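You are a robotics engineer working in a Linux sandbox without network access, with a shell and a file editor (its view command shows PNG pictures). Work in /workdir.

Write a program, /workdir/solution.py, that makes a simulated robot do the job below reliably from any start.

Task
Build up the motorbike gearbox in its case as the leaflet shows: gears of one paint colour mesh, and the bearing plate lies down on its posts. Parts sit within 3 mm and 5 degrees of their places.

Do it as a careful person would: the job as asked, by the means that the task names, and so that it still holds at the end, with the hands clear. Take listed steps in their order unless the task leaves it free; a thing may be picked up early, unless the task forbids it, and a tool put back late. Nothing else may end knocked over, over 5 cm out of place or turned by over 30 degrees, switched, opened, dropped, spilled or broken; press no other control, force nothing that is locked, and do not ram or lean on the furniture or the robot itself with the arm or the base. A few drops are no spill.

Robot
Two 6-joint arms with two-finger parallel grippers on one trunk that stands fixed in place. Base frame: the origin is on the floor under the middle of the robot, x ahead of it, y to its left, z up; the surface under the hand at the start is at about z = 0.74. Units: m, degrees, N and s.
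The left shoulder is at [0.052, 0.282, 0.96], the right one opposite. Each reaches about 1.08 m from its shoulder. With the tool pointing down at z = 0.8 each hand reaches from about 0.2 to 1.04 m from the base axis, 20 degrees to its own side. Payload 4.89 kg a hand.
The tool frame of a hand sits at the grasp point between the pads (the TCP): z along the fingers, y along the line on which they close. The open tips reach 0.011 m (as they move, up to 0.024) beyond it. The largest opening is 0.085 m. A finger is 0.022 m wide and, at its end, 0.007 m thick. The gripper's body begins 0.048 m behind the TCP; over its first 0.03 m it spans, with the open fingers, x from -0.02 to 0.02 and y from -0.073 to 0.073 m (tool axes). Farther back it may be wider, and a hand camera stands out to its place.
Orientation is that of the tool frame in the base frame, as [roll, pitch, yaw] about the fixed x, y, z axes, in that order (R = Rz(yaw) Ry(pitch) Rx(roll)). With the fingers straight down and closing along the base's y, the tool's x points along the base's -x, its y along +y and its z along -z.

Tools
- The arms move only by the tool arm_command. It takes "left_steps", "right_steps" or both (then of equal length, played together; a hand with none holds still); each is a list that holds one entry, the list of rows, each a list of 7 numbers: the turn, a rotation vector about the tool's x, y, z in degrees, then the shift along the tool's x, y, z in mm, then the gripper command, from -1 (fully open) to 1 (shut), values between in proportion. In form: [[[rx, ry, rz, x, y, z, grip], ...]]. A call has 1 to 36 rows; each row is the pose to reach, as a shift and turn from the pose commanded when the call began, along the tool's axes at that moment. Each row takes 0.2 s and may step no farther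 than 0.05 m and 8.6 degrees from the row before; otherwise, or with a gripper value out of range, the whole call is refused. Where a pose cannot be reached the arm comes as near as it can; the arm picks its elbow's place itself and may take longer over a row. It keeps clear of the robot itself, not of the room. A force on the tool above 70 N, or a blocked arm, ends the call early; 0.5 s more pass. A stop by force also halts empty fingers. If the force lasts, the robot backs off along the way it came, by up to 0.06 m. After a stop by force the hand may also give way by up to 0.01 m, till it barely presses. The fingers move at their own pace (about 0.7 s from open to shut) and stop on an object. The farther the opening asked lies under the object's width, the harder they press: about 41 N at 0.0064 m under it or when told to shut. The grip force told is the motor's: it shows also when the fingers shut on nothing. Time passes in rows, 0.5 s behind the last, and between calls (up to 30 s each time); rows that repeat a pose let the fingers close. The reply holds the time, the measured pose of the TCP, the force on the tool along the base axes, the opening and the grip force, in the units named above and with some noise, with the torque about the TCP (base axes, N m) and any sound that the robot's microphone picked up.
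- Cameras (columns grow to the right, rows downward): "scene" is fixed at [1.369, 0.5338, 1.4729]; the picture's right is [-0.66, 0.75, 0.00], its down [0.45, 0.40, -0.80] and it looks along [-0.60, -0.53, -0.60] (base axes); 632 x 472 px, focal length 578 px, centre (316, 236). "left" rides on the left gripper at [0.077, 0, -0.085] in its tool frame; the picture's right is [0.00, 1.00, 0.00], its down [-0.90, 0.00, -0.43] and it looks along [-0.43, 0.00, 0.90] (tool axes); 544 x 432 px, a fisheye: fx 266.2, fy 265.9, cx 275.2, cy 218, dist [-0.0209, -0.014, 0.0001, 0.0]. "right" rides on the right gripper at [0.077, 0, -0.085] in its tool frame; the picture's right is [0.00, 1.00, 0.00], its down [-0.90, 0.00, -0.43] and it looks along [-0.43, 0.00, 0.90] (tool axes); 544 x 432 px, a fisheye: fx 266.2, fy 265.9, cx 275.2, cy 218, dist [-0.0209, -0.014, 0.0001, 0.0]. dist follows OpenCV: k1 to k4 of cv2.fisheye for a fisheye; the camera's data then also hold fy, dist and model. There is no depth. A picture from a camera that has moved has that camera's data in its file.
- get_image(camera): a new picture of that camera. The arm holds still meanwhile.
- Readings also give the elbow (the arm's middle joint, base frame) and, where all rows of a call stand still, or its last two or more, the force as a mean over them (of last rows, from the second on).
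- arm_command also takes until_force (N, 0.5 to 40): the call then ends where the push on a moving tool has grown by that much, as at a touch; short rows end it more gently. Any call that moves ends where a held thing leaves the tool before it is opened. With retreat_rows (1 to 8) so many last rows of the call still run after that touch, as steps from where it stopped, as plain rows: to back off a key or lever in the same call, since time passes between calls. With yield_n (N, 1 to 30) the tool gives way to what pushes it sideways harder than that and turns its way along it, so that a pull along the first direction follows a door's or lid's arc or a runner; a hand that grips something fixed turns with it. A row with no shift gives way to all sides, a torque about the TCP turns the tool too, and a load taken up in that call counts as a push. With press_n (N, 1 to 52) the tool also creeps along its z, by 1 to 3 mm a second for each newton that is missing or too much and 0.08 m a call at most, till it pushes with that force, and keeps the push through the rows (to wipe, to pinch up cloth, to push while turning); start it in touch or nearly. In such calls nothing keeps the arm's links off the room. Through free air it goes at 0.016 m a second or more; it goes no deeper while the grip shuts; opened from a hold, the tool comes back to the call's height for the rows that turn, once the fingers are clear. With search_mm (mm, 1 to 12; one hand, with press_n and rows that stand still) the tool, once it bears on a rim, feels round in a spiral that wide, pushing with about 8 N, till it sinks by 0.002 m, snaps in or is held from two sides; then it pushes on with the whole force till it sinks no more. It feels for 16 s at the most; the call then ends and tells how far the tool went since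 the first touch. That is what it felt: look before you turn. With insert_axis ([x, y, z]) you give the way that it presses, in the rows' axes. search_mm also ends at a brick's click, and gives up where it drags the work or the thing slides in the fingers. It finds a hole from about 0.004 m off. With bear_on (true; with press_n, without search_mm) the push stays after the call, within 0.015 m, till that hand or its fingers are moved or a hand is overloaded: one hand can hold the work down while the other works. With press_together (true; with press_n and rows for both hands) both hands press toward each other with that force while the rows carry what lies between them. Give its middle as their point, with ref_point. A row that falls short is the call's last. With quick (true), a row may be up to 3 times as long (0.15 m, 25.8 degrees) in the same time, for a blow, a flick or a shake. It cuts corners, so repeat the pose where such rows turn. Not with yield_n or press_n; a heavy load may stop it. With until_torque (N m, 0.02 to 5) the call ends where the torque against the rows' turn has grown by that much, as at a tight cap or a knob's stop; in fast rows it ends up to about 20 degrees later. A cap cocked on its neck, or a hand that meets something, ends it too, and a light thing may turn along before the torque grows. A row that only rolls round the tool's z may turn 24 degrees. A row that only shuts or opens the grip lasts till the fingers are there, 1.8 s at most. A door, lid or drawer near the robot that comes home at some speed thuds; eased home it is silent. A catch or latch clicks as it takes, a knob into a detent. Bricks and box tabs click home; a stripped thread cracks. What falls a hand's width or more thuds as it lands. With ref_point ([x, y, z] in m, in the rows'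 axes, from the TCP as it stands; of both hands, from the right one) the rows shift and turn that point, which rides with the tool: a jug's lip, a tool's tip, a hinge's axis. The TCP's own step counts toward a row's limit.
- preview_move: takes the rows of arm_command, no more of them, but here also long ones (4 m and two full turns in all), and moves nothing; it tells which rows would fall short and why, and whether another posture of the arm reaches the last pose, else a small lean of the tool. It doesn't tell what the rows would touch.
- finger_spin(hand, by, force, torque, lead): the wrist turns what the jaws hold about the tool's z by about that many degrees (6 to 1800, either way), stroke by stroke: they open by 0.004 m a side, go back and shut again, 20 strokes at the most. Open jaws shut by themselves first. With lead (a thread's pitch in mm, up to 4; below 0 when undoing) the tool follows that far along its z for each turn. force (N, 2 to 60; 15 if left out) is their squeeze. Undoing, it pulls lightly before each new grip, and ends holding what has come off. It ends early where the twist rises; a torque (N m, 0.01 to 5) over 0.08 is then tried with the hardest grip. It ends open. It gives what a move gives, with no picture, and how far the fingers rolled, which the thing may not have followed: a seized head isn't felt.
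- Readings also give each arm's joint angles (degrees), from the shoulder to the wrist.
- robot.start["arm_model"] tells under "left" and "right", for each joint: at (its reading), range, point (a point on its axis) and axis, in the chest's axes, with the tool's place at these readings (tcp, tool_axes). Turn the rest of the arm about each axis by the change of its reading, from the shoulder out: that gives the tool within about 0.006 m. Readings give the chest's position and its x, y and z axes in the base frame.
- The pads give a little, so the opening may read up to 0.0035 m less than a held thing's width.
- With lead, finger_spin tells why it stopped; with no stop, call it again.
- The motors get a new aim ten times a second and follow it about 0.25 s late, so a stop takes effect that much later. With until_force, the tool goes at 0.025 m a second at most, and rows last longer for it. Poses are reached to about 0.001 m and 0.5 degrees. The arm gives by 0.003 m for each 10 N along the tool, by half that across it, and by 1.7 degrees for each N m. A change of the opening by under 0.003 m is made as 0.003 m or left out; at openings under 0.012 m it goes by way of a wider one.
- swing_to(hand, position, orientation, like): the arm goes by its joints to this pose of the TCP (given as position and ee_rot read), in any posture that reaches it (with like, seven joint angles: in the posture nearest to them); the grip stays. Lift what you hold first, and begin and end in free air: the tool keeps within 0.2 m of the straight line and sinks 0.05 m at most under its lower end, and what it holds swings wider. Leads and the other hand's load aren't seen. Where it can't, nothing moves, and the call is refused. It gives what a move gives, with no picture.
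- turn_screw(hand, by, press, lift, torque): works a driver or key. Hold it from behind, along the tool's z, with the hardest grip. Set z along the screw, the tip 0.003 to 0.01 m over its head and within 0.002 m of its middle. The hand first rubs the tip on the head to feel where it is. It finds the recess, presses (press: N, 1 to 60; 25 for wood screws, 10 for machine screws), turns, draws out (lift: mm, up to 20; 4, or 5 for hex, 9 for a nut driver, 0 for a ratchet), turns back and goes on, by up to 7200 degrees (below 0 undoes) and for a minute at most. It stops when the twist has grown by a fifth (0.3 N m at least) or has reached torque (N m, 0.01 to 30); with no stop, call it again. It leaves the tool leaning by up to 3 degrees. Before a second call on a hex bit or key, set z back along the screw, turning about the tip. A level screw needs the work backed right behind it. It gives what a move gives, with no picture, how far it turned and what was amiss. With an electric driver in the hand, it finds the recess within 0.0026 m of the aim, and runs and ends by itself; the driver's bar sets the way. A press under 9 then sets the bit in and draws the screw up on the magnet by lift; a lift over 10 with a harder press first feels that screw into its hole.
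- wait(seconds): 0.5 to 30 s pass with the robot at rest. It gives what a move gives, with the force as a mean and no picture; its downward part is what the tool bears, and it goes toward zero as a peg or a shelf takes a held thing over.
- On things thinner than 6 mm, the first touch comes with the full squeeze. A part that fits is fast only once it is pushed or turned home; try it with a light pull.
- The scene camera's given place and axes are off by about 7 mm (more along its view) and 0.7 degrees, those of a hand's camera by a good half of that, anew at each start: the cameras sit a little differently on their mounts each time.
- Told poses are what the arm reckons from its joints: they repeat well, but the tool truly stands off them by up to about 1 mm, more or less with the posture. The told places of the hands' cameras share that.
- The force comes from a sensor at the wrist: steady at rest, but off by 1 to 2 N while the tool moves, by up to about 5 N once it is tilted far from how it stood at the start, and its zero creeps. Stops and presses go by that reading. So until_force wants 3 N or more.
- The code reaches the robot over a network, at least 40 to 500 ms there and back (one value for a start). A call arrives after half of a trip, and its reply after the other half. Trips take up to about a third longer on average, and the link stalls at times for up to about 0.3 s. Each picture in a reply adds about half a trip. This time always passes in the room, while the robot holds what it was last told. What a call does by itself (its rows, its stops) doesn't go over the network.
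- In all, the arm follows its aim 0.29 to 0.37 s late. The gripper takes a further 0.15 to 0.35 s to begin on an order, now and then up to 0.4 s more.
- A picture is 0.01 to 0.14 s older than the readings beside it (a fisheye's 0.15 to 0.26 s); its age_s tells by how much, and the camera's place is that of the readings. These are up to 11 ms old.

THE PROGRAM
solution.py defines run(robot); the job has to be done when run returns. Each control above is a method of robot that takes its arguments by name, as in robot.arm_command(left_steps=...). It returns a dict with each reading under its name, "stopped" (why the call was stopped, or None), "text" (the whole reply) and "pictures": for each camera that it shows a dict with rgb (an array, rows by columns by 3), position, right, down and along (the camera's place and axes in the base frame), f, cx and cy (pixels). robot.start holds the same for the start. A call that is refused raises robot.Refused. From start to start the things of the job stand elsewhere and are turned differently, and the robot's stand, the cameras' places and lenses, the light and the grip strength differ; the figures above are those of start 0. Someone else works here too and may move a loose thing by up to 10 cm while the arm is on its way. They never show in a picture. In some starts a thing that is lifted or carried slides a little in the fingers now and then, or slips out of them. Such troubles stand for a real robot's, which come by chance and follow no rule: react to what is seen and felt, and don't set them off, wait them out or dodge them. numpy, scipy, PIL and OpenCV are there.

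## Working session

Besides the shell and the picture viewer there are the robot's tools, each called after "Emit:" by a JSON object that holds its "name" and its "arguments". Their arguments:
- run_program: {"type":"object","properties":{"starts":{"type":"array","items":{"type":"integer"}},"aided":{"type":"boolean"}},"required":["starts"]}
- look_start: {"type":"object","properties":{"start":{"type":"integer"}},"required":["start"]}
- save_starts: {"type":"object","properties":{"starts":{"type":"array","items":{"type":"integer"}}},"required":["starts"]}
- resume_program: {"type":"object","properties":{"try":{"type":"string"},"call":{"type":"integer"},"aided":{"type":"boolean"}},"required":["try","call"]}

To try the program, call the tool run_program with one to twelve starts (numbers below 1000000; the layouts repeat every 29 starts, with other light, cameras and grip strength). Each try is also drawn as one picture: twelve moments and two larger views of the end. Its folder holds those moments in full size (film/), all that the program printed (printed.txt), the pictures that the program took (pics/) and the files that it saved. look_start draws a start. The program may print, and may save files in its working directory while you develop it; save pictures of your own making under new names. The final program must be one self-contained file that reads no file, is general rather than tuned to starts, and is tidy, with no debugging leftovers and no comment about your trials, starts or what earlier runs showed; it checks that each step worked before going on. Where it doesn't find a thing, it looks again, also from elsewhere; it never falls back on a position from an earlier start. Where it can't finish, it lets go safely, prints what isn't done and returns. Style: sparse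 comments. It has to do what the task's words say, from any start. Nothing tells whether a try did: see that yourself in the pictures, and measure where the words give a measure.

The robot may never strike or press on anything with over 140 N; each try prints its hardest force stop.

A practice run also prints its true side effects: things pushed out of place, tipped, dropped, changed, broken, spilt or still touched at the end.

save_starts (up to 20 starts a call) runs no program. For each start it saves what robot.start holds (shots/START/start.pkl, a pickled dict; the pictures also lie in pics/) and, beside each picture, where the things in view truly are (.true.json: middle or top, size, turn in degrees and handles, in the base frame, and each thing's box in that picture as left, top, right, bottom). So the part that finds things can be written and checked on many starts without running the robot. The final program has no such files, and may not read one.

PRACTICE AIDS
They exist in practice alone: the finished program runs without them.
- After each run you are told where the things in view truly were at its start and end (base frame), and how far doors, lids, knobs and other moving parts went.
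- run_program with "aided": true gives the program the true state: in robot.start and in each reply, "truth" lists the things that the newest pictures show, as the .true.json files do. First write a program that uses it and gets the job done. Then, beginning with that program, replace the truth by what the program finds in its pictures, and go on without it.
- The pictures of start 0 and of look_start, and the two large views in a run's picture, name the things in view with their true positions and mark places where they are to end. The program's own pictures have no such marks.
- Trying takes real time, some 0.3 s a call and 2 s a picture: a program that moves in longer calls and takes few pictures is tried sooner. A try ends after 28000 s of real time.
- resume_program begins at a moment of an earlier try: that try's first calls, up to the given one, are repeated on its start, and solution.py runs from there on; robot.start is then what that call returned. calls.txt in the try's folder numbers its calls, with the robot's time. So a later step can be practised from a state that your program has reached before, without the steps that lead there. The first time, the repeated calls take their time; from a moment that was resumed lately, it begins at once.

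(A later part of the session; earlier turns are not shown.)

View /workdir/runs/041_start152/film.png

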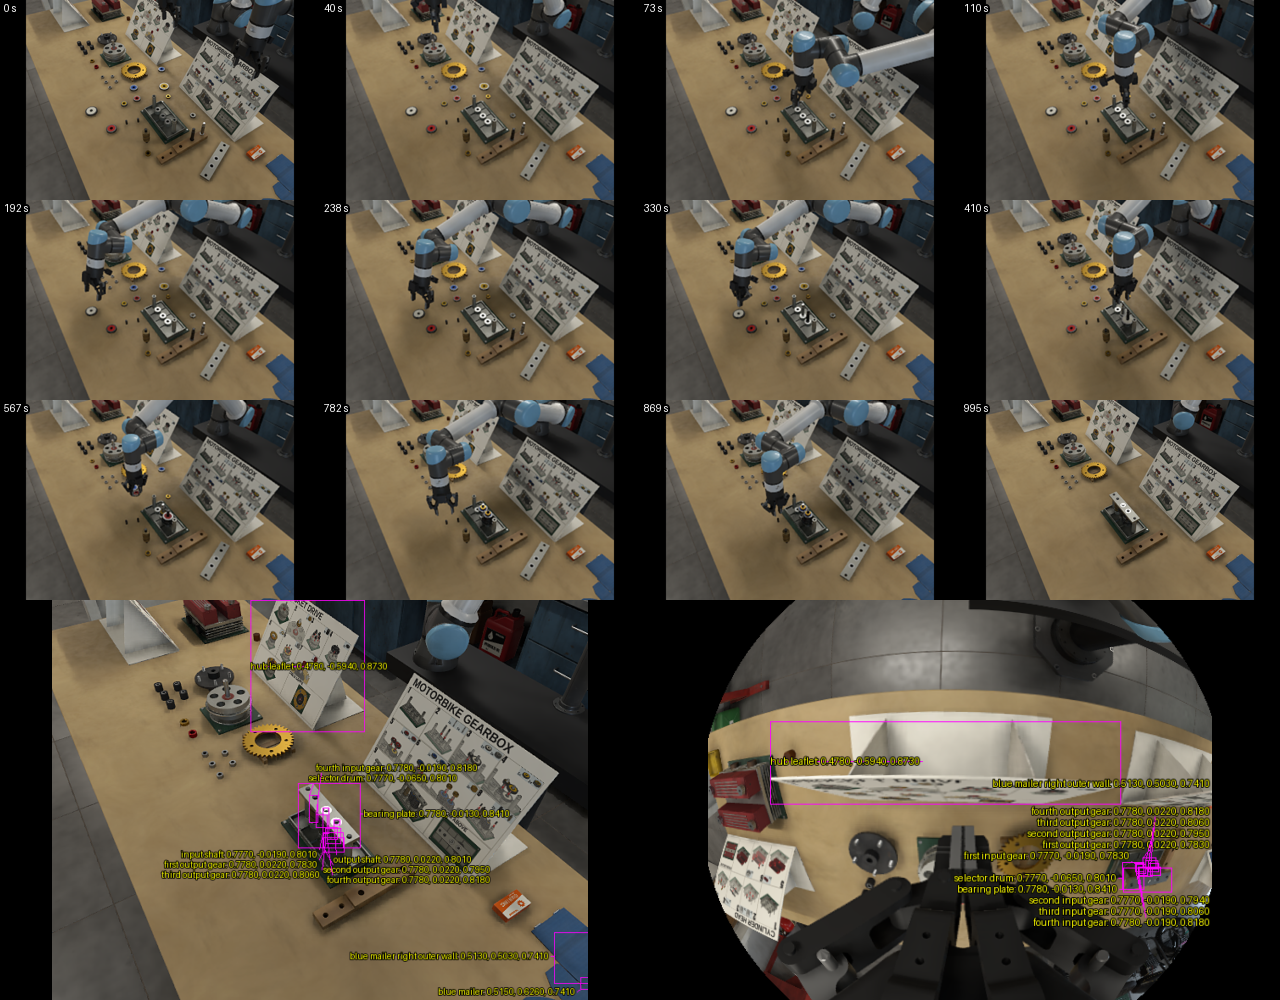

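```bash
cd /workdir && cat src/p1_view.py src/p2_arm.py src/p3_chart.py
```

```text
"""Builds up the motorbike gearbox in its case, in the order of the leaflet."""
import heapq
import itertools

import cv2
import numpy as np
from scipy import ndimage
from scipy.optimize import least_squares, minimize
from scipy.spatial.transform import Rotation

MM = 1e-3
UP = np.array([0.0, 0.0, 1.0])
HANDS = ('left', 'right')
TABLE = 0.74
OPEN, SPREAD, TIPS, PALM = 0.085, 0.012, 0.0243, 0.0455
CAMERA = np.array([0.077, 0.0, -0.085])
TRIES = ((0, 0), (0, 0), (2, 0), (-2, 0), (0, 1.5), (0, -1.5), (4, 0), (-4, 0), (6, 0), (-6, 0),
         *itertools.product((1, -1, 3, -3, 5, -5), (1, -1)))

HOLE_ROW = np.array([-84.0, -52.0, -6.0, 35.0, 84.0]) * MM
HOLE_TOP = np.array([96.0, 31.5, 31.5, 31.5, 96.0]) * MM
HOLE_RADIUS = np.array([5.0, 6.0, 6.0, 6.0, 5.0]) * MM
BORE, RUN_UP, UPRIGHT = 7 * MM, 8 * MM, 0.97
DRUM, PLATE = 14, 15
SURVEY = ((0.38, 0.22, 0, 0), (0.62, 0.08, 0, 0), (0.84, 0.14, 0, 10), (0.8, 0.36, -150, 0), (0.55, 0.45, -90, 0))
SHAFT_TOP, OVER = TABLE + 0.11, TABLE + 0.152
LEAFLET_HALF, LEAFLET_TOP, LEAFLET_HEEL = 0.21, np.array([-0.15, 0.0, 0.264]), np.array([-0.195, 0.0, 0.0])


def unit(v):
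    return v / np.linalg.norm(v, axis=-1, keepdims=True)


def heading(angle):
    """Level unit vectors at these angles (degrees)."""
    a = np.radians(angle)
    return np.stack([np.cos(a), np.sin(a), np.zeros_like(a)], -1)


def bearing(v):
    return np.degrees(np.arctan2(v[..., 1], v[..., 0]))


def wrap(angle, period=360.0):
    return (angle + period / 2) % period - period / 2


def at_height(p, z):
    return np.array([p[0], p[1], z])


def apart(p, q):
    """Level distance."""
    d = np.asarray(p)[..., :2] - np.asarray(q)[..., :2]
    return np.hypot(d[..., 0], d[..., 1])


def ramp(x, low, high):
    return np.clip((x - low) / (high - low), 0, 1)


def around(n):
    return heading(np.arange(n) * 360.0 / n)


def frame(axis):
    """Three directions as rows: the last is the axis, the middle one is level."""
    side = heading(bearing(axis) + 90)
    return np.array([np.cross(side, axis), side, axis])


class View:
    """A picture with its camera, and its colours measured against those of the bench."""

    def __init__(self, picture, tint=None):
        self.picture = picture
        self.fisheye = picture.get('model') == 'fisheye'
        self.focal = np.array([picture['f'], picture.get('fy', picture['f'])])
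        self.middle = np.array([picture['cx'], picture['cy']])
        u, _, v = np.linalg.svd(np.array([picture[k] for k in ('right', 'down', 'along')]).T)
        self.told_axes, self.told_place = u @ v, np.array(picture['position'], float)
        self.remount(np.zeros(6))

        rgb = np.asarray(picture['rgb'], np.float32)
        clear = self.free_of_fingers(rgb.shape[:2])
        log = np.log(cv2.GaussianBlur(rgb, (0, 0), 0.7) + 4)
        red, blue, light = log[..., 0] - log[..., 1], log[..., 2] - log[..., 1], log.mean(2)
        lit = (clear > 0) & (light > np.percentile(light, 90) - 0.8)
        self.tint, level = self.bench_colour(red[lit], blue[lit], light[lit], tint)
        red, blue, light = red - self.tint[0] + 0.14, blue - self.tint[1] - 0.26, light - level
        bench = ramp(np.hypot((red - 0.135) / 0.075, (blue + 0.255) / 0.135), 1.35, 0.85) * ramp(light, -1.25, -0.9)
        plain = ramp(np.hypot(red / 0.09, (blue + 0.01) / 0.13), 1.4, 0.8)
        steel = np.maximum(ramp(blue - red, -0.28, -0.13), ramp(light, -0.65, -1.1)) * ramp(blue - red, 0.7, 0.3)
        shares = dict(zip('rgb', cv2.split(rgb / 255)), clear=clear, bench=bench, plain=plain,
                      paper=plain * ramp(light, -0.9, -0.4),
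                      steel=steel * np.maximum(ramp(red, -0.1, -0.04), ramp(red + blue, -0.16, -0.06)),
                      green=ramp(red, -0.06, -0.16) * ramp(blue, 0.12, 0.02),
                      yellow=ramp(blue - 0.16 * ramp(light, 0.1, 0.5), -0.42, -0.62) * ramp(abs(red - 0.2), 0.25, 0.15),
                      red=ramp(red, 0.3, 0.7) * ramp(blue, -0.4, -0.2),
                      blue=ramp(blue - red, 0.3, 0.7))
        self.layers = {'light': light, 'grey': rgb.mean(2)}
        self.layers.update((name, np.uint8(255 * share + 0.5)) for name, share in shares.items())

    @staticmethod
    def bench_colour(red, blue, light, tint):
        """The bench is the warmest of the colours that fill much of the picture."""
        if tint is None:
            count, rs, bs = np.histogram2d(red, blue, (60, 60), ((-0.2, 0.4), (-0.8, 0.4)))
            count = ndimage.gaussian_filter(count, 1.5)
            peaks = np.argwhere((count == ndimage.maximum_filter(count, 7)) & (count > 0.15 * count.max()))
            tint = max(((rs[i], bs[j]) for i, j in peaks), key=lambda t: t[0] - t[1])
        level = np.median(light)
        for _ in range(2):
            near = (abs(red - tint[0]) < 0.06) & (abs(blue - tint[1]) < 0.11)
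            if near.sum() > 2000:
                tint, level = (np.median(red[near]), np.median(blue[near])), np.median(light[near])
        return (float(tint[0]), float(tint[1])), float(level)

    def free_of_fingers(self, shape):
        mask = np.ones(shape, np.float32)
        if self.fisheye:
            mask[:] = 0
            cv2.circle(mask, (shape[1] // 2, shape[0] // 2), 262, 1.0, -1)
            half = np.array([(0, 432), (-272, 432), (-272, 330), (-205, 305), (-155, 298), (-118, 244),
                             (-74, 244), (-68, 290), (-76, 345), (-60, 356), (0, 356)])
            for side in (1, -1):
                cv2.fillPoly(mask, [np.int32(half * (side, 1) + (shape[1] // 2, 0))], 0.0)
        return mask

    def remount(self, mount):
        """mount: the camera's shift (mm) and turn (degrees) from where it is told to be."""
        self.place = self.told_place + self.told_axes @ mount[:3] * MM
        self.axes = self.told_axes @ Rotation.from_rotvec(mount[3:], degrees=True).as_matrix()
        return self

    def bend(self, angle):
        k, a = self.picture['dist'], angle * angle
        return 1 + a * (k[0] + a * (k[1] + a * (k[2] + a * k[3])))

    def pixel(self, points):
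        q = (np.asarray(points) - self.place) @ self.axes
        if self.fisheye:
            r = np.hypot(q[..., 0], q[..., 1]) + 1e-12
            angle = np.minimum(np.arctan2(r, q[..., 2]), 1.5)
            scale = angle * self.bend(angle) / r
        else:
            scale = 1 / np.maximum(q[..., 2], 1e-3)
        return q[..., :2] * scale[..., None] * self.focal + self.middle

    def ray(self, pixels):
        q = (np.asarray(pixels, float) - self.middle) / self.focal
        r = np.hypot(q[..., 0], q[..., 1]) + 1e-12
        angle = np.arctan(r)
        if self.fisheye:
            for _ in range(8):
                angle = r / self.bend(angle)
        d = np.concatenate([q * (np.sin(angle) / r)[..., None], np.cos(angle)[..., None]], -1)
        return d @ self.axes.T

    def onto(self, pixels, z):
        d = self.ray(pixels)
        return self.place + d * ((z - self.place[2]) / d[..., 2])[..., None]

    def read(self, points, *layers):
        """The named layers where these points show; zero outside the picture."""
        uv = self.pixel(points).astype(np.float32)
        shape, count = uv.shape[:-1], uv.size // 2
        uv = np.resize(uv, (count // 1000 + 1, 1000, 2))
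        values = [cv2.remap(np.asarray(layer, np.float32), uv, None, cv2.INTER_LINEAR).ravel()[:count].reshape(shape)
                  / (255 if layer.dtype == np.uint8 else 1) for layer in map(self.layers.get, layers)]
        return values[0] if len(values) == 1 else values

    def colour(self, points):
        return 255 * np.stack(self.read(points, 'r', 'g', 'b'), -1)

    def brassy(self, points):
        """Whether a yellow is that of brass (1) or that of paint (0)."""
        log = np.log(self.colour(points).mean(0) + 4)
        red, blue = log[::2] - log[1] - self.tint
        return ramp(red / max(-blue, 0.1), 0.06, 0.1)

    def grain(self, point):
        """The width of a pixel at a point."""
        return np.linalg.norm(point - self.place) / self.focal[0]

    def mask_leaflets(self, stands):
        ends = LEAFLET_HALF * heading([90, 90, -90, -90, 90])
        for stand in stands:
            for depth in (LEAFLET_TOP, LEAFLET_HEEL):
                corners = turned(ends + np.outer([0, 1, 1, 0, 0], depth), stand[2]) + at_height(stand, TABLE)
                rim = np.linspace(corners[:-1], corners[1:], 30, axis=1).reshape(-1, 3)
                cv2.fillPoly(self.layers['clear'], [np.int32(self.pixel(rim))], 0)
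        return self


class Trouble(Exception):
    pass


class Slipped(Trouble):
    pass


class Missing(Trouble):
    pass


def make_pose(point, yaw, lean=0.0):
    """The fingers point down, then tip toward the yaw by the lean; they always close on a level line."""
    point, yaw, lean = np.asarray(point, float), np.asarray(yaw, float), np.asarray(lean, float)
    return np.stack(np.broadcast_arrays(point[..., 0], point[..., 1], point[..., 2], yaw, lean), -1)


def tool_axes(pose):
    lean = np.radians(pose[..., 4:5])
    y = heading(pose[..., 3] + 90)
    z = heading(pose[..., 3]) * np.sin(lean) - UP * np.cos(lean)
    return np.stack([np.cross(y, z), y, z], -1)


def shifted(pose, shift):
    moved = np.array(pose, float)
    moved[..., :3] += shift
    return moved


def backed(pose, distance):
    return shifted(pose, -np.asarray(distance)[..., None] * tool_axes(pose)[..., 2])


def between(start, goal, step, turn):
    change = goal - start
    count = int(max(np.linalg.norm(change[:3]) / step, np.hypot(*change[3:]) / turn)) + 1
    return start + change * np.arange(1, count + 1)[:, None] / count


def tip_reach(gap):
    """How far the finger tips reach beyond the TCP at this opening."""
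    return np.sqrt(0.0572 ** 2 - ((gap - 0.012) / 2) ** 2) - 0.033


def hand_balls(gap):
    """The gripper as balls (x, y, z, radius) in the tool frame; the first 24 are the pads."""
    half, tip = gap / 2 / MM, tip_reach(gap) / MM
    pairs = [(x, half + 6, tip - z, 6) for x in (-6, 0, 6) for z in (5, 14, 23, 32)]
    pairs += [(x, half + y, tip - z, 11) for x in (-8, 8) for y, z in ((13, 44), (21, 58), (20, 74))]
    pairs += [(x, 47 + half * 0.28, z, 15) for x in (-6, 6) for z in (-62, -82)]
    pairs += [(0, 16, -68, 21), (0, 22, -96, 26), (54, 8, -112, 16), (83, 9, -100, 22), (-42, 9, -102, 20)]
    return np.array([(x, side * y, z, r) for x, y, z, r in pairs for side in (1, -1)]) * MM


def pinch(point, yaw, lean, gap, aside):
    """Poses that bring the edge of the finger tips to a point, so far aside from that edge's middle."""
    poses = make_pose(point, yaw, lean)
    return shifted(backed(poses, tip_reach(gap)), -tool_axes(poses)[..., 0] * np.asarray(aside)[..., None])


class Hold:
    """How a part sits in the fingers."""

    def __init__(self, part, pose, gap):
        axes, balls = tool_axes(pose), part.balls()
        if not part.long and part.axis @ axes[:, 2] > 0:
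            part.axis = -part.axis
        self.part, self.pose, self.gap, self.angle = part, pose, gap, bearing(part.axis)
        self.centre = (part.centre - pose[:3]) @ axes * (1, 0, 1)
        self.axis = unit(part.axis @ axes * (1, part.askew, 1))
        self.balls = np.c_[(balls[:, :3] - pose[:3]) @ axes, balls[:, 3]]
        tilt = part.tilt(pose[3])
        self.upright_lean = pose[4] + tilt
        self.resting_lean = pose[4] + (wrap(tilt - 90, 180) if part.lying else tilt)

    def hang(self, lean):
        """How far the part reaches below its centre."""
        return (self.balls[:, 3] - (self.balls[:, :3] - self.centre) @ tool_axes(make_pose(UP, 0, lean))[2]).max()

    def poses(self, centre, yaw, lean):
        """Poses that bring the part's centre to a point."""
        poses = make_pose(centre, yaw, lean)
        return shifted(poses, -tool_axes(poses) @ self.centre)

    def placed(self, pose):
        """The part's centre and axis in a pose."""
        return pose[:3] + tool_axes(pose) @ self.centre, np.round(tool_axes(pose) @ self.axis, 9)


class Hand:
    """One arm: its readings, its shape in a given pose, and its plain moves."""

    def __init__(self, robot, name, readings):
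        self.robot, self.name, self.readings = robot, name, readings
        self.side = 1 if name == 'left' else -1
        self.base = np.add(readings['chest position'], robot.start['arm_model'][name]['point'][0])
        self.rest = make_pose((0.42, 0.56 * self.side, TABLE + 0.4), 0)
        self.grip, self.hold = -1.0, None
        self.mount, self.tint, self.case = np.zeros(6), None, None

    def reading(self, key):
        return np.array(self.readings[f'{self.name}_{key}'], float)

    @property
    def position(self):
        return self.reading('position')

    @property
    def axes(self):
        return Rotation.from_euler('xyz', self.reading('ee_rot'), degrees=True).as_matrix()

    @property
    def gap(self):
        return float(self.reading('finger_gap'))

    @property
    def pose(self):
        _, y, z = self.axes.T
        yaw = bearing(y) - 90
        return self.unwound(make_pose(self.position, yaw, np.degrees(np.arctan2(z @ heading(yaw), -z[2]))))

    def swing(self, wrist):
        """The bearing of the plane in which the arm folds."""
        offset = np.arcsin(0.134 / np.maximum(apart(wrist, self.base), 0.135))
        return bearing(wrist - self.base) + self.side * np.degrees(offset)

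    def unwound(self, pose):
        """The same pose, its yaw counted the way that the wrist can turn."""
        pose, swing = np.array(pose, float), self.swing(backed(pose, 0.242)[..., :3])
        pose[..., 3] = swing + wrap(pose[..., 3] - swing)
        return pose

    def shape(self, poses, slack):
        """Whether the poses can be reached, and the arm in them as balls (centres, radii)."""
        x, _, z = np.moveaxis(tool_axes(poses), -1, 0)
        wrist = poses[:, :3] - 0.242 * z
        swing = self.swing(wrist)
        out, across = heading(swing), heading(swing + 90)
        inward, link = -self.side * across, unit(np.cross(z, across))
        knuckle = wrist - 0.1 * link - 0.134 * inward
        ahead, above = ((knuckle - self.base) * out).sum(1), knuckle[:, 2] - self.base[2]
        span = np.hypot(ahead, above)
        rise = np.arctan2(above, ahead) + np.arccos(np.minimum((0.425 ** 2 + span ** 2 - 0.392 ** 2) / (0.85 * span), 1))
        elbow = self.base + 0.425 * (out * np.cos(rise)[:, None] + UP * np.sin(rise)[:, None])
        roll = np.degrees(np.arctan2((np.cross(link, x) * z).sum(1), -(x * link).sum(1)))
        roll = wrap(roll - poses[:, 3] + swing) + poses[:, 3] - swing
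        tilt = np.degrees(np.arctan2((z * out).sum(1), -z[:, 2]))
        reached = ((span < 0.812 + 0.003 * slack) & (span > 0.22) & (abs(roll) < 166 + 3 * slack)
                   & (abs((z * across).sum(1)) < 0.93) & (tilt > -55) & (wrist[:, 0] > 0.26)
                   & (np.minimum(wrist[:, 1] * self.side, poses[:, 1] * self.side) > -0.34))
        balls = [(self.base + (elbow - self.base) * t + 0.138 * inward, 0.075) for t in np.linspace(0.45, 1, 10)]
< truncated lines 349-364 >
...           part = self.hold.part
            part.last_seen = self.position
            self.release(self.hold.gap)
            raise Slipped(f'the {part.name} slipped out of the fingers')
        return reply['stopped']

    def follow(self, poses, **options):
        """Runs through poses that lie a row apart; tells why it was stopped, if it was."""
        for first in range(0, len(poses), 22):
            part, axes = np.array(poses[first:first + 22]), self.axes
            turns = Rotation.from_matrix(axes.T @ tool_axes(part)).as_rotvec(degrees=True)
            shifts = (part[:, :3] - self.position) @ axes / MM
            stopped = self.send(np.c_[turns, shifts, np.full(len(part), self.grip)].tolist(), **options)
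            if stopped:
                return stopped
        return None

    def move(self, *goals, step=0.04):
        """Straight lines through free air, with a halt at each goal."""
        poses, start = [], self.pose
        for goal in goals:
            poses += [*between(start, goal, step, 7.0), goal, goal]
            start = goal
        stopped = self.follow(poses[:-1])
        if stopped or np.linalg.norm(self.position - start[:3]) > 0.008:
            raise Trouble(f'the {self.name} arm fell short of its aim ({stopped or "out of reach"})')

    def settle(self, goal, tolerance=0.4 * MM):
        for _ in range(3):
            pose = self.pose
            if apart(pose, goal) > tolerance or abs(pose[3:] - goal[3:]).max() > tolerance / MM:
                self.move(pose + 0.7 * (goal - pose))

    def probe(self, *goals, force=5.0):
        """Creeps through the goals; tells whether it met something."""
        legs = [between(start, goal, 5 * MM, 3.0) for start, goal in zip((self.pose, *goals), goals)]
        return bool(self.follow(np.vstack(legs), until_force=force))

    def bear(self, force, give, rows):
        """One step toward a straight push with this force; the arm gives by so many mm a newton."""
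        shift = (self.reading('contact_force') @ self.axes + force * UP) * (0.2, 0.2, give)
        self.send([[0.0, 0.0, 0.0, *np.clip(shift, -25, 25).tolist(), self.grip]] * rows)

    def press(self, force, down_to=np.inf, **options):
        """Pushes along the fingers, straighter and harder while above a height; eases off and tells how low it got."""
        self.send([[0.0] * 6 + [self.grip]] * 12, press_n=force, **options)
        for share in (1.0, 1.05, 1.1, 1.15, 1.2, 1.2):
            if self.position[2] > down_to:
                self.bear(share * force, 0.3, 6)
        height = self.position[2]
        for _ in range(5):
            if np.linalg.norm(self.reading('contact_force')) > 5:
                self.bear(0, 0.45, 2)
        return height

    def release(self, width):
        self.hold = None
        self.set_gap(max(width, self.gap) + 10 * MM)

    def set_gap(self, gap):
        self.grip = float(np.clip(1 - gap / 0.0425, -1, 1))
        self.send([[0.0] * 6 + [self.grip]])

    def look(self):
        view = View(self.robot.get_image(camera=self.name)['pictures'][self.name], self.tint)
        return view.remount(self.mount)


class Chart:
    """A grid on the bench, onto which several pictures are laid at chosen heights."""

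    def __init__(self, views, low, high, step):
        self.views, self.step, self.known = views, step, {}
        x, y = np.meshgrid(*(np.arange(low[k], high[k], step) for k in (0, 1)), indexing='ij')
        self.points = np.float32(np.stack([x, y, np.full_like(x, TABLE)], -1))

    def stack(self, height, *layers):
        """For 'clear' and each layer, its values by picture and cell."""
        seen = np.array([view.read(self.points + height * UP, 'clear', *layers) for view in self.views])
        seen[:, 1:] *= seen[:, :1]
        return seen.swapaxes(0, 1)

    def mean(self, height, *layers):
        if (height, layers) not in self.known:
            points = self.points + height * UP
            sums = np.zeros((len(layers) + 1, *points.shape[:2]))
            for view in self.views:
                clear, *values = view.read(points, 'clear', *layers)
                weight = clear / ((points - view.place) ** 2).sum(-1) ** 2
                sums += [weight] + [weight * value for value in values]
            self.known[height, layers] = sums[1:] / (sums[0] + 0.3)
        return self.known[height, layers]

    def sweep(self, terms, angles=(0,)):
        """Best score of a turning pattern, and its turn. terms: (map, points of the pattern, weight)."""
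        reach = int(max(apart(points, (0, 0)).max() for _, points, _ in terms) / self.step) + 2
        best, turn = np.full(self.points.shape[:2], -9.0), np.zeros(self.points.shape[:2])
        for angle in angles:
            score = 0
            for values, points, weight in terms:
                cells = np.int32(np.round(turned(points, angle)[:, :2] / self.step)) + reach
                kernel = np.zeros((2 * reach + 1,) * 2, np.float32)
                np.add.at(kernel, tuple(cells.T), weight / len(points))
                score = score + cv2.filter2D(np.float32(values), -1, kernel, borderType=cv2.BORDER_CONSTANT)
            turn[score > best] = angle
            best = np.maximum(best, score)
        return best, turn

    def peaks(self, score, turn, least, spacing):
        """(score, place, turn) of the local bests, the best first."""
        size = int(spacing / self.step) * 2 + 1
        cells = map(tuple, np.argwhere((score > least) & (score == ndimage.maximum_filter(score, size))))
        return sorted(((score[c], np.float64(self.points[c]), turn[c]) for c in cells), key=lambda p: -p[0])


def patch(xs, ys, zs=0.0):
    return np.stack(np.meshgrid(xs, ys, zs), -1).reshape(-1, 3)


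def turned(points, angle):
    return points @ np.array([heading(angle), heading(angle + 90), UP])


def climb(score, start, steps):
    """The nearest best of a score, sought in steps of about this size."""
    simplex = np.vstack([np.zeros(len(steps)), np.eye(len(steps))])
    found = minimize(lambda x: -score(start + x * steps), simplex[0], method='Nelder-Mead',
                     options={'initial_simplex': simplex, 'xatol': 0.03, 'fatol': 1e-3})
    return start + found.x * steps, -found.fun


def leaflet_fit(views, stand, inset):
    """How well the edges of a leaflet's stand (x, y, facing) show as paper against the bench."""
    t, edges = np.linspace(0.05, 0.95, 12)[:, None], []
    for side in heading([90, -90]):
        end = LEAFLET_HALF * side
        edges += [(end + t * LEAFLET_TOP, side), (end + t * LEAFLET_HEEL, side), (end * t, heading(0)),
                  (end * t + LEAFLET_TOP, unit(LEAFLET_TOP)), (end * t + LEAFLET_HEEL, heading(180))]
    inner, outer = (turned(np.vstack([p + way * inset * out for p, out in edges]), stand[2]) + at_height(stand, TABLE)
                    for way in (-1, 1))
    shown = sum(np.prod(v.read(inner, 'paper', 'clear') + v.read(outer, 'bench', 'clear'), 0) for v in views)
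    return np.sqrt(shown + 0.1).mean() - np.sqrt(0.1)


def find_leaflets(views, work):
    """The leaflets on their stands, which face the work."""
    chart = Chart(views, (0.1, -1.15), (1.4, 1.15), 0.01)
    across, depth, terms = np.arange(-0.2, 0.201, 0.01), np.arange(-0.18, 0, 0.01), []
    for height in (0.0, 0.08, 0.16, 0.24):
        clear, bench, paper = chart.stack(height, 'bench', 'paper')
        free, x = bench.max(0), height * LEAFLET_TOP[0] / LEAFLET_TOP[2]
        solid = paper.sum(0) / (clear.sum(0) + 0.2) - free
        if height:
            terms += [(solid, patch([x], across), 0.25), (free, patch([x + 0.02], across), 0.1)]
        else:
            terms += [(solid, patch(depth, [-0.2, 0.2]), 0.5), (solid, patch([-0.185, -0.01], across), 0.5),
                      (free, patch(depth, [-0.225, 0.225]), 0.5), (free, patch([-0.21, 0.015], across), 0.5)]
    stands = []
    for _, place, facing in chart.peaks(*chart.sweep(terms, np.arange(-180, 180, 3)), 1.45, 0.12):
        stand = np.array([*place[:2], facing])
        if (work - place) @ heading(facing) < LEAFLET_HEEL[0] / 2:
            stand += (*turned(LEAFLET_HEEL, facing)[:2], 180)
        if all(apart(stand, other) > 0.38 for other in stands):
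            for inset in (0.012, 0.003):
                stand, fit = climb(lambda s: leaflet_fit(views, s, inset), stand, np.array([1, 1, 200]) * inset)
            if fit > 0.3:
                stands.append(stand)
    return stands


def hole_map(view, centre, radius, reach, step=0.5 * MM):
    """How much each place within reach looks like a dark hole in a level face, and the places' offsets."""
    cells, rim = int(reach / step), int((radius + 2 * MM) / step)
    line = np.arange(-cells - rim, cells + rim + 1) * step
    offsets = patch(line, line).reshape(len(line), len(line), 3)
    distance = apart(offsets[cells:-cells, cells:-cells], (0, 0))
    pattern, mask = np.float32(np.clip((distance - radius) / MM, -1, 1)), np.float32(distance < radius + 2 * MM)
    match = cv2.matchTemplate(view.read(centre + offsets, 'grey'), pattern, cv2.TM_CCOEFF_NORMED, mask=mask)
    offsets = offsets[rim:-rim, rim:-rim]
    return np.clip(np.nan_to_num(match), 0, 1) * view.read(centre + offsets, 'clear'), offsets


def trace_ring(view, centre, radius, face=1, band=1.6 * MM):
    """Follows the round edge of a level face that lies outside (1) or inside (-1) it: centre, radius, scatter."""
    spokes, t = around(48), np.arange(-band, band * 1.01, band / 16)
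    basis, weight = np.c_[spokes[:, :2], np.ones(48)], np.ones(48)
    for _ in range(3):
        points = centre + spokes[:, None] * (radius + face * t)[:, None]
        colour, clear = view.colour(points), view.read(points, 'clear').min(1) + 1e-3
        unlike = np.linalg.norm(colour - np.median(colour[:, -5:], (0, 1)), axis=-1)
        fall = -ndimage.gaussian_filter1d(unlike, 3, order=1, mode='nearest')
        fall = np.maximum(fall - 0.5 * fall.max(1, keepdims=True), 0) + 1e-9
        edge = face * (fall * t).sum(1) / fall.sum(1)
        for _ in range(5):
            fit = np.linalg.lstsq(basis * (weight * clear)[:, None], edge * weight * clear, rcond=None)[0]
            miss = edge - basis @ fit
            weight = 1 / np.hypot(1, miss / (0.15 * MM))
        centre, radius = centre + (fit[0], fit[1], 0), radius + fit[2]
    return centre, radius, np.median(abs(miss)) + (clear.mean() < 0.6)


def find_hole(view, centre, radius, reach):
    match, offsets = hole_map(view, centre, radius, reach)
    best = np.unravel_index(match.argmax(), match.shape)
    if match[best] > 0.7:
        centre, found, scatter = trace_ring(view, centre + offsets[best], radius)
        if scatter < 0.22 * MM and abs(found - radius) < 1.2 * MM:
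            return centre
    return None


class Case:
    """The case, by its five holes: post, drum's bearing, input bearing, output bearing, post."""

    def __init__(self, middle, angle):
        self.middle, self.angle = at_height(middle, TABLE), angle
        self.holes = self.place(np.c_[HOLE_ROW, np.zeros(5), HOLE_TOP])

    def place(self, points):
        return self.middle + turned(np.array(points), self.angle)

    def local(self, points):
        return turned(points - self.middle, -self.angle)

    def holds(self, points):
        return (abs(self.local(points)[..., :2] - (0.004, 0)) < (0.104, 0.052)).all(-1)

    def floors(self, point):
        """The heights over the bench at which something may stand there."""
        beyond = (abs(self.local(point)[:2] - (0.004, 0)) - (0.112, 0.066)).max()
        return [12 * MM] if self.holds(point) else [6 * MM] * int(beyond < 0.004) + [0.0] * int(beyond > -0.002)

    def blocks(self):
        blocks = [block(hole, hole, radius * MM, hole[2]) for hole, radius in zip(self.holes, (10, 17, 17, 17, 10))]
        for half, top in (((0.101, 0.049, 0), 0.026), ((0.11, 0.064, 0), 0.006)):
            corners = self.place(np.sign(heading([45, 135, 225, 315])) * half + (0.004, 0, 0))
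            blocks += [block(corners[k - 1], corners[k], 2 * MM, TABLE + top) for k in range(4)]
        return blocks

    def match(self, view, reach):
        """How well the holes show together in a picture, and how far from where they should."""
        maps = [hole_map(view, hole, radius, reach) for hole, radius in zip(self.holes, HOLE_RADIUS)]
        match = sum(cv2.blur(ndimage.maximum_filter(m, 9), (5, 5)) ** 2 for m, _ in maps)
        best = np.unravel_index(match.argmax(), match.shape)
        return match[best], maps[0][1][best]


def find_case(views):
    chart = Chart(views, (0.25, -0.7), (1.2, 0.7), 0.004)
    green, grey, free = *chart.mean(0.006, 'green'), *chart.mean(0.02, 'plain'), chart.stack(0, 'bench')[1].max(0)
    along, across = np.arange(-0.096, 0.097, 0.004), np.arange(-0.04, 0.041, 0.004)
    terms = [(green, patch(along, [-0.057, -0.053, 0.053, 0.057]), 1.0), (grey, patch(along[1:-1], across), 0.5),
             (free, np.r_[patch(along, [-0.068, 0.068]), patch([-0.108, 0.108], across)], 0.5),
             (free, np.r_[patch(along, [-0.052, 0.052]), patch([-0.092, 0.092], across)], -0.5)]
    found = []
    for _, place, angle in chart.peaks(*chart.sweep(terms, np.arange(0, 180, 2)), 0.8, 0.1)[:2]:
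        for case in (Case(place, angle), Case(place, angle + 180)):
            matches, shifts = zip(*sorted((case.match(view, 0.028) for view in views), key=lambda m: -m[0])[:3])
            found.append((np.mean(matches), Case(place + np.median(shifts, 0), case.angle)))
    match, case = max(found, key=lambda f: f[0], default=(0, None))
    return case if match > 2.6 else None


def calibrate(views, case, mount):
    """Finds one camera's mount together with the case, from the holes as that camera shows them."""
    state, count = np.r_[mount, case.middle[:2] / MM, case.angle, 0], 0
    leeway = np.array([4, 4, 4, 0.5, 0.5, 0.5, 1e4, 1e4, 1e4, 0.5])

    def holes(state):
        for view in views:
            view.remount(state[:6])
        return Case(state[6:8] * MM, state[8]).holes + state[9] * MM * UP

    def misses(state):
        where = holes(state)
        off = [(view.pixel(where[k]) - pixel) / 0.3 for view, k, pixel in seen]
        return np.concatenate(off + [state / leeway])

    for reach in (0.025, 0.004):
        where, seen = holes(state), []
        for view in views:
            match, shift = Case(state[6:8] * MM, state[8]).match(view, reach)
            for k in range(5 if match > 1.8 else 0):
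                centre = find_hole(view, where[k] + shift, HOLE_RADIUS[k], 0.003)
                if centre is not None and unit(view.place - centre)[2] > 0.7:
                    seen.append((view, k, view.pixel(centre)))
        fit = least_squares(misses, state, loss='soft_l1')
        state, count = fit.x, int((abs(fit.fun[:-10]) < 3).sum()) // 2
    holes(state)
    return state[:6], Case(state[6:8] * MM, state[8]), count
```

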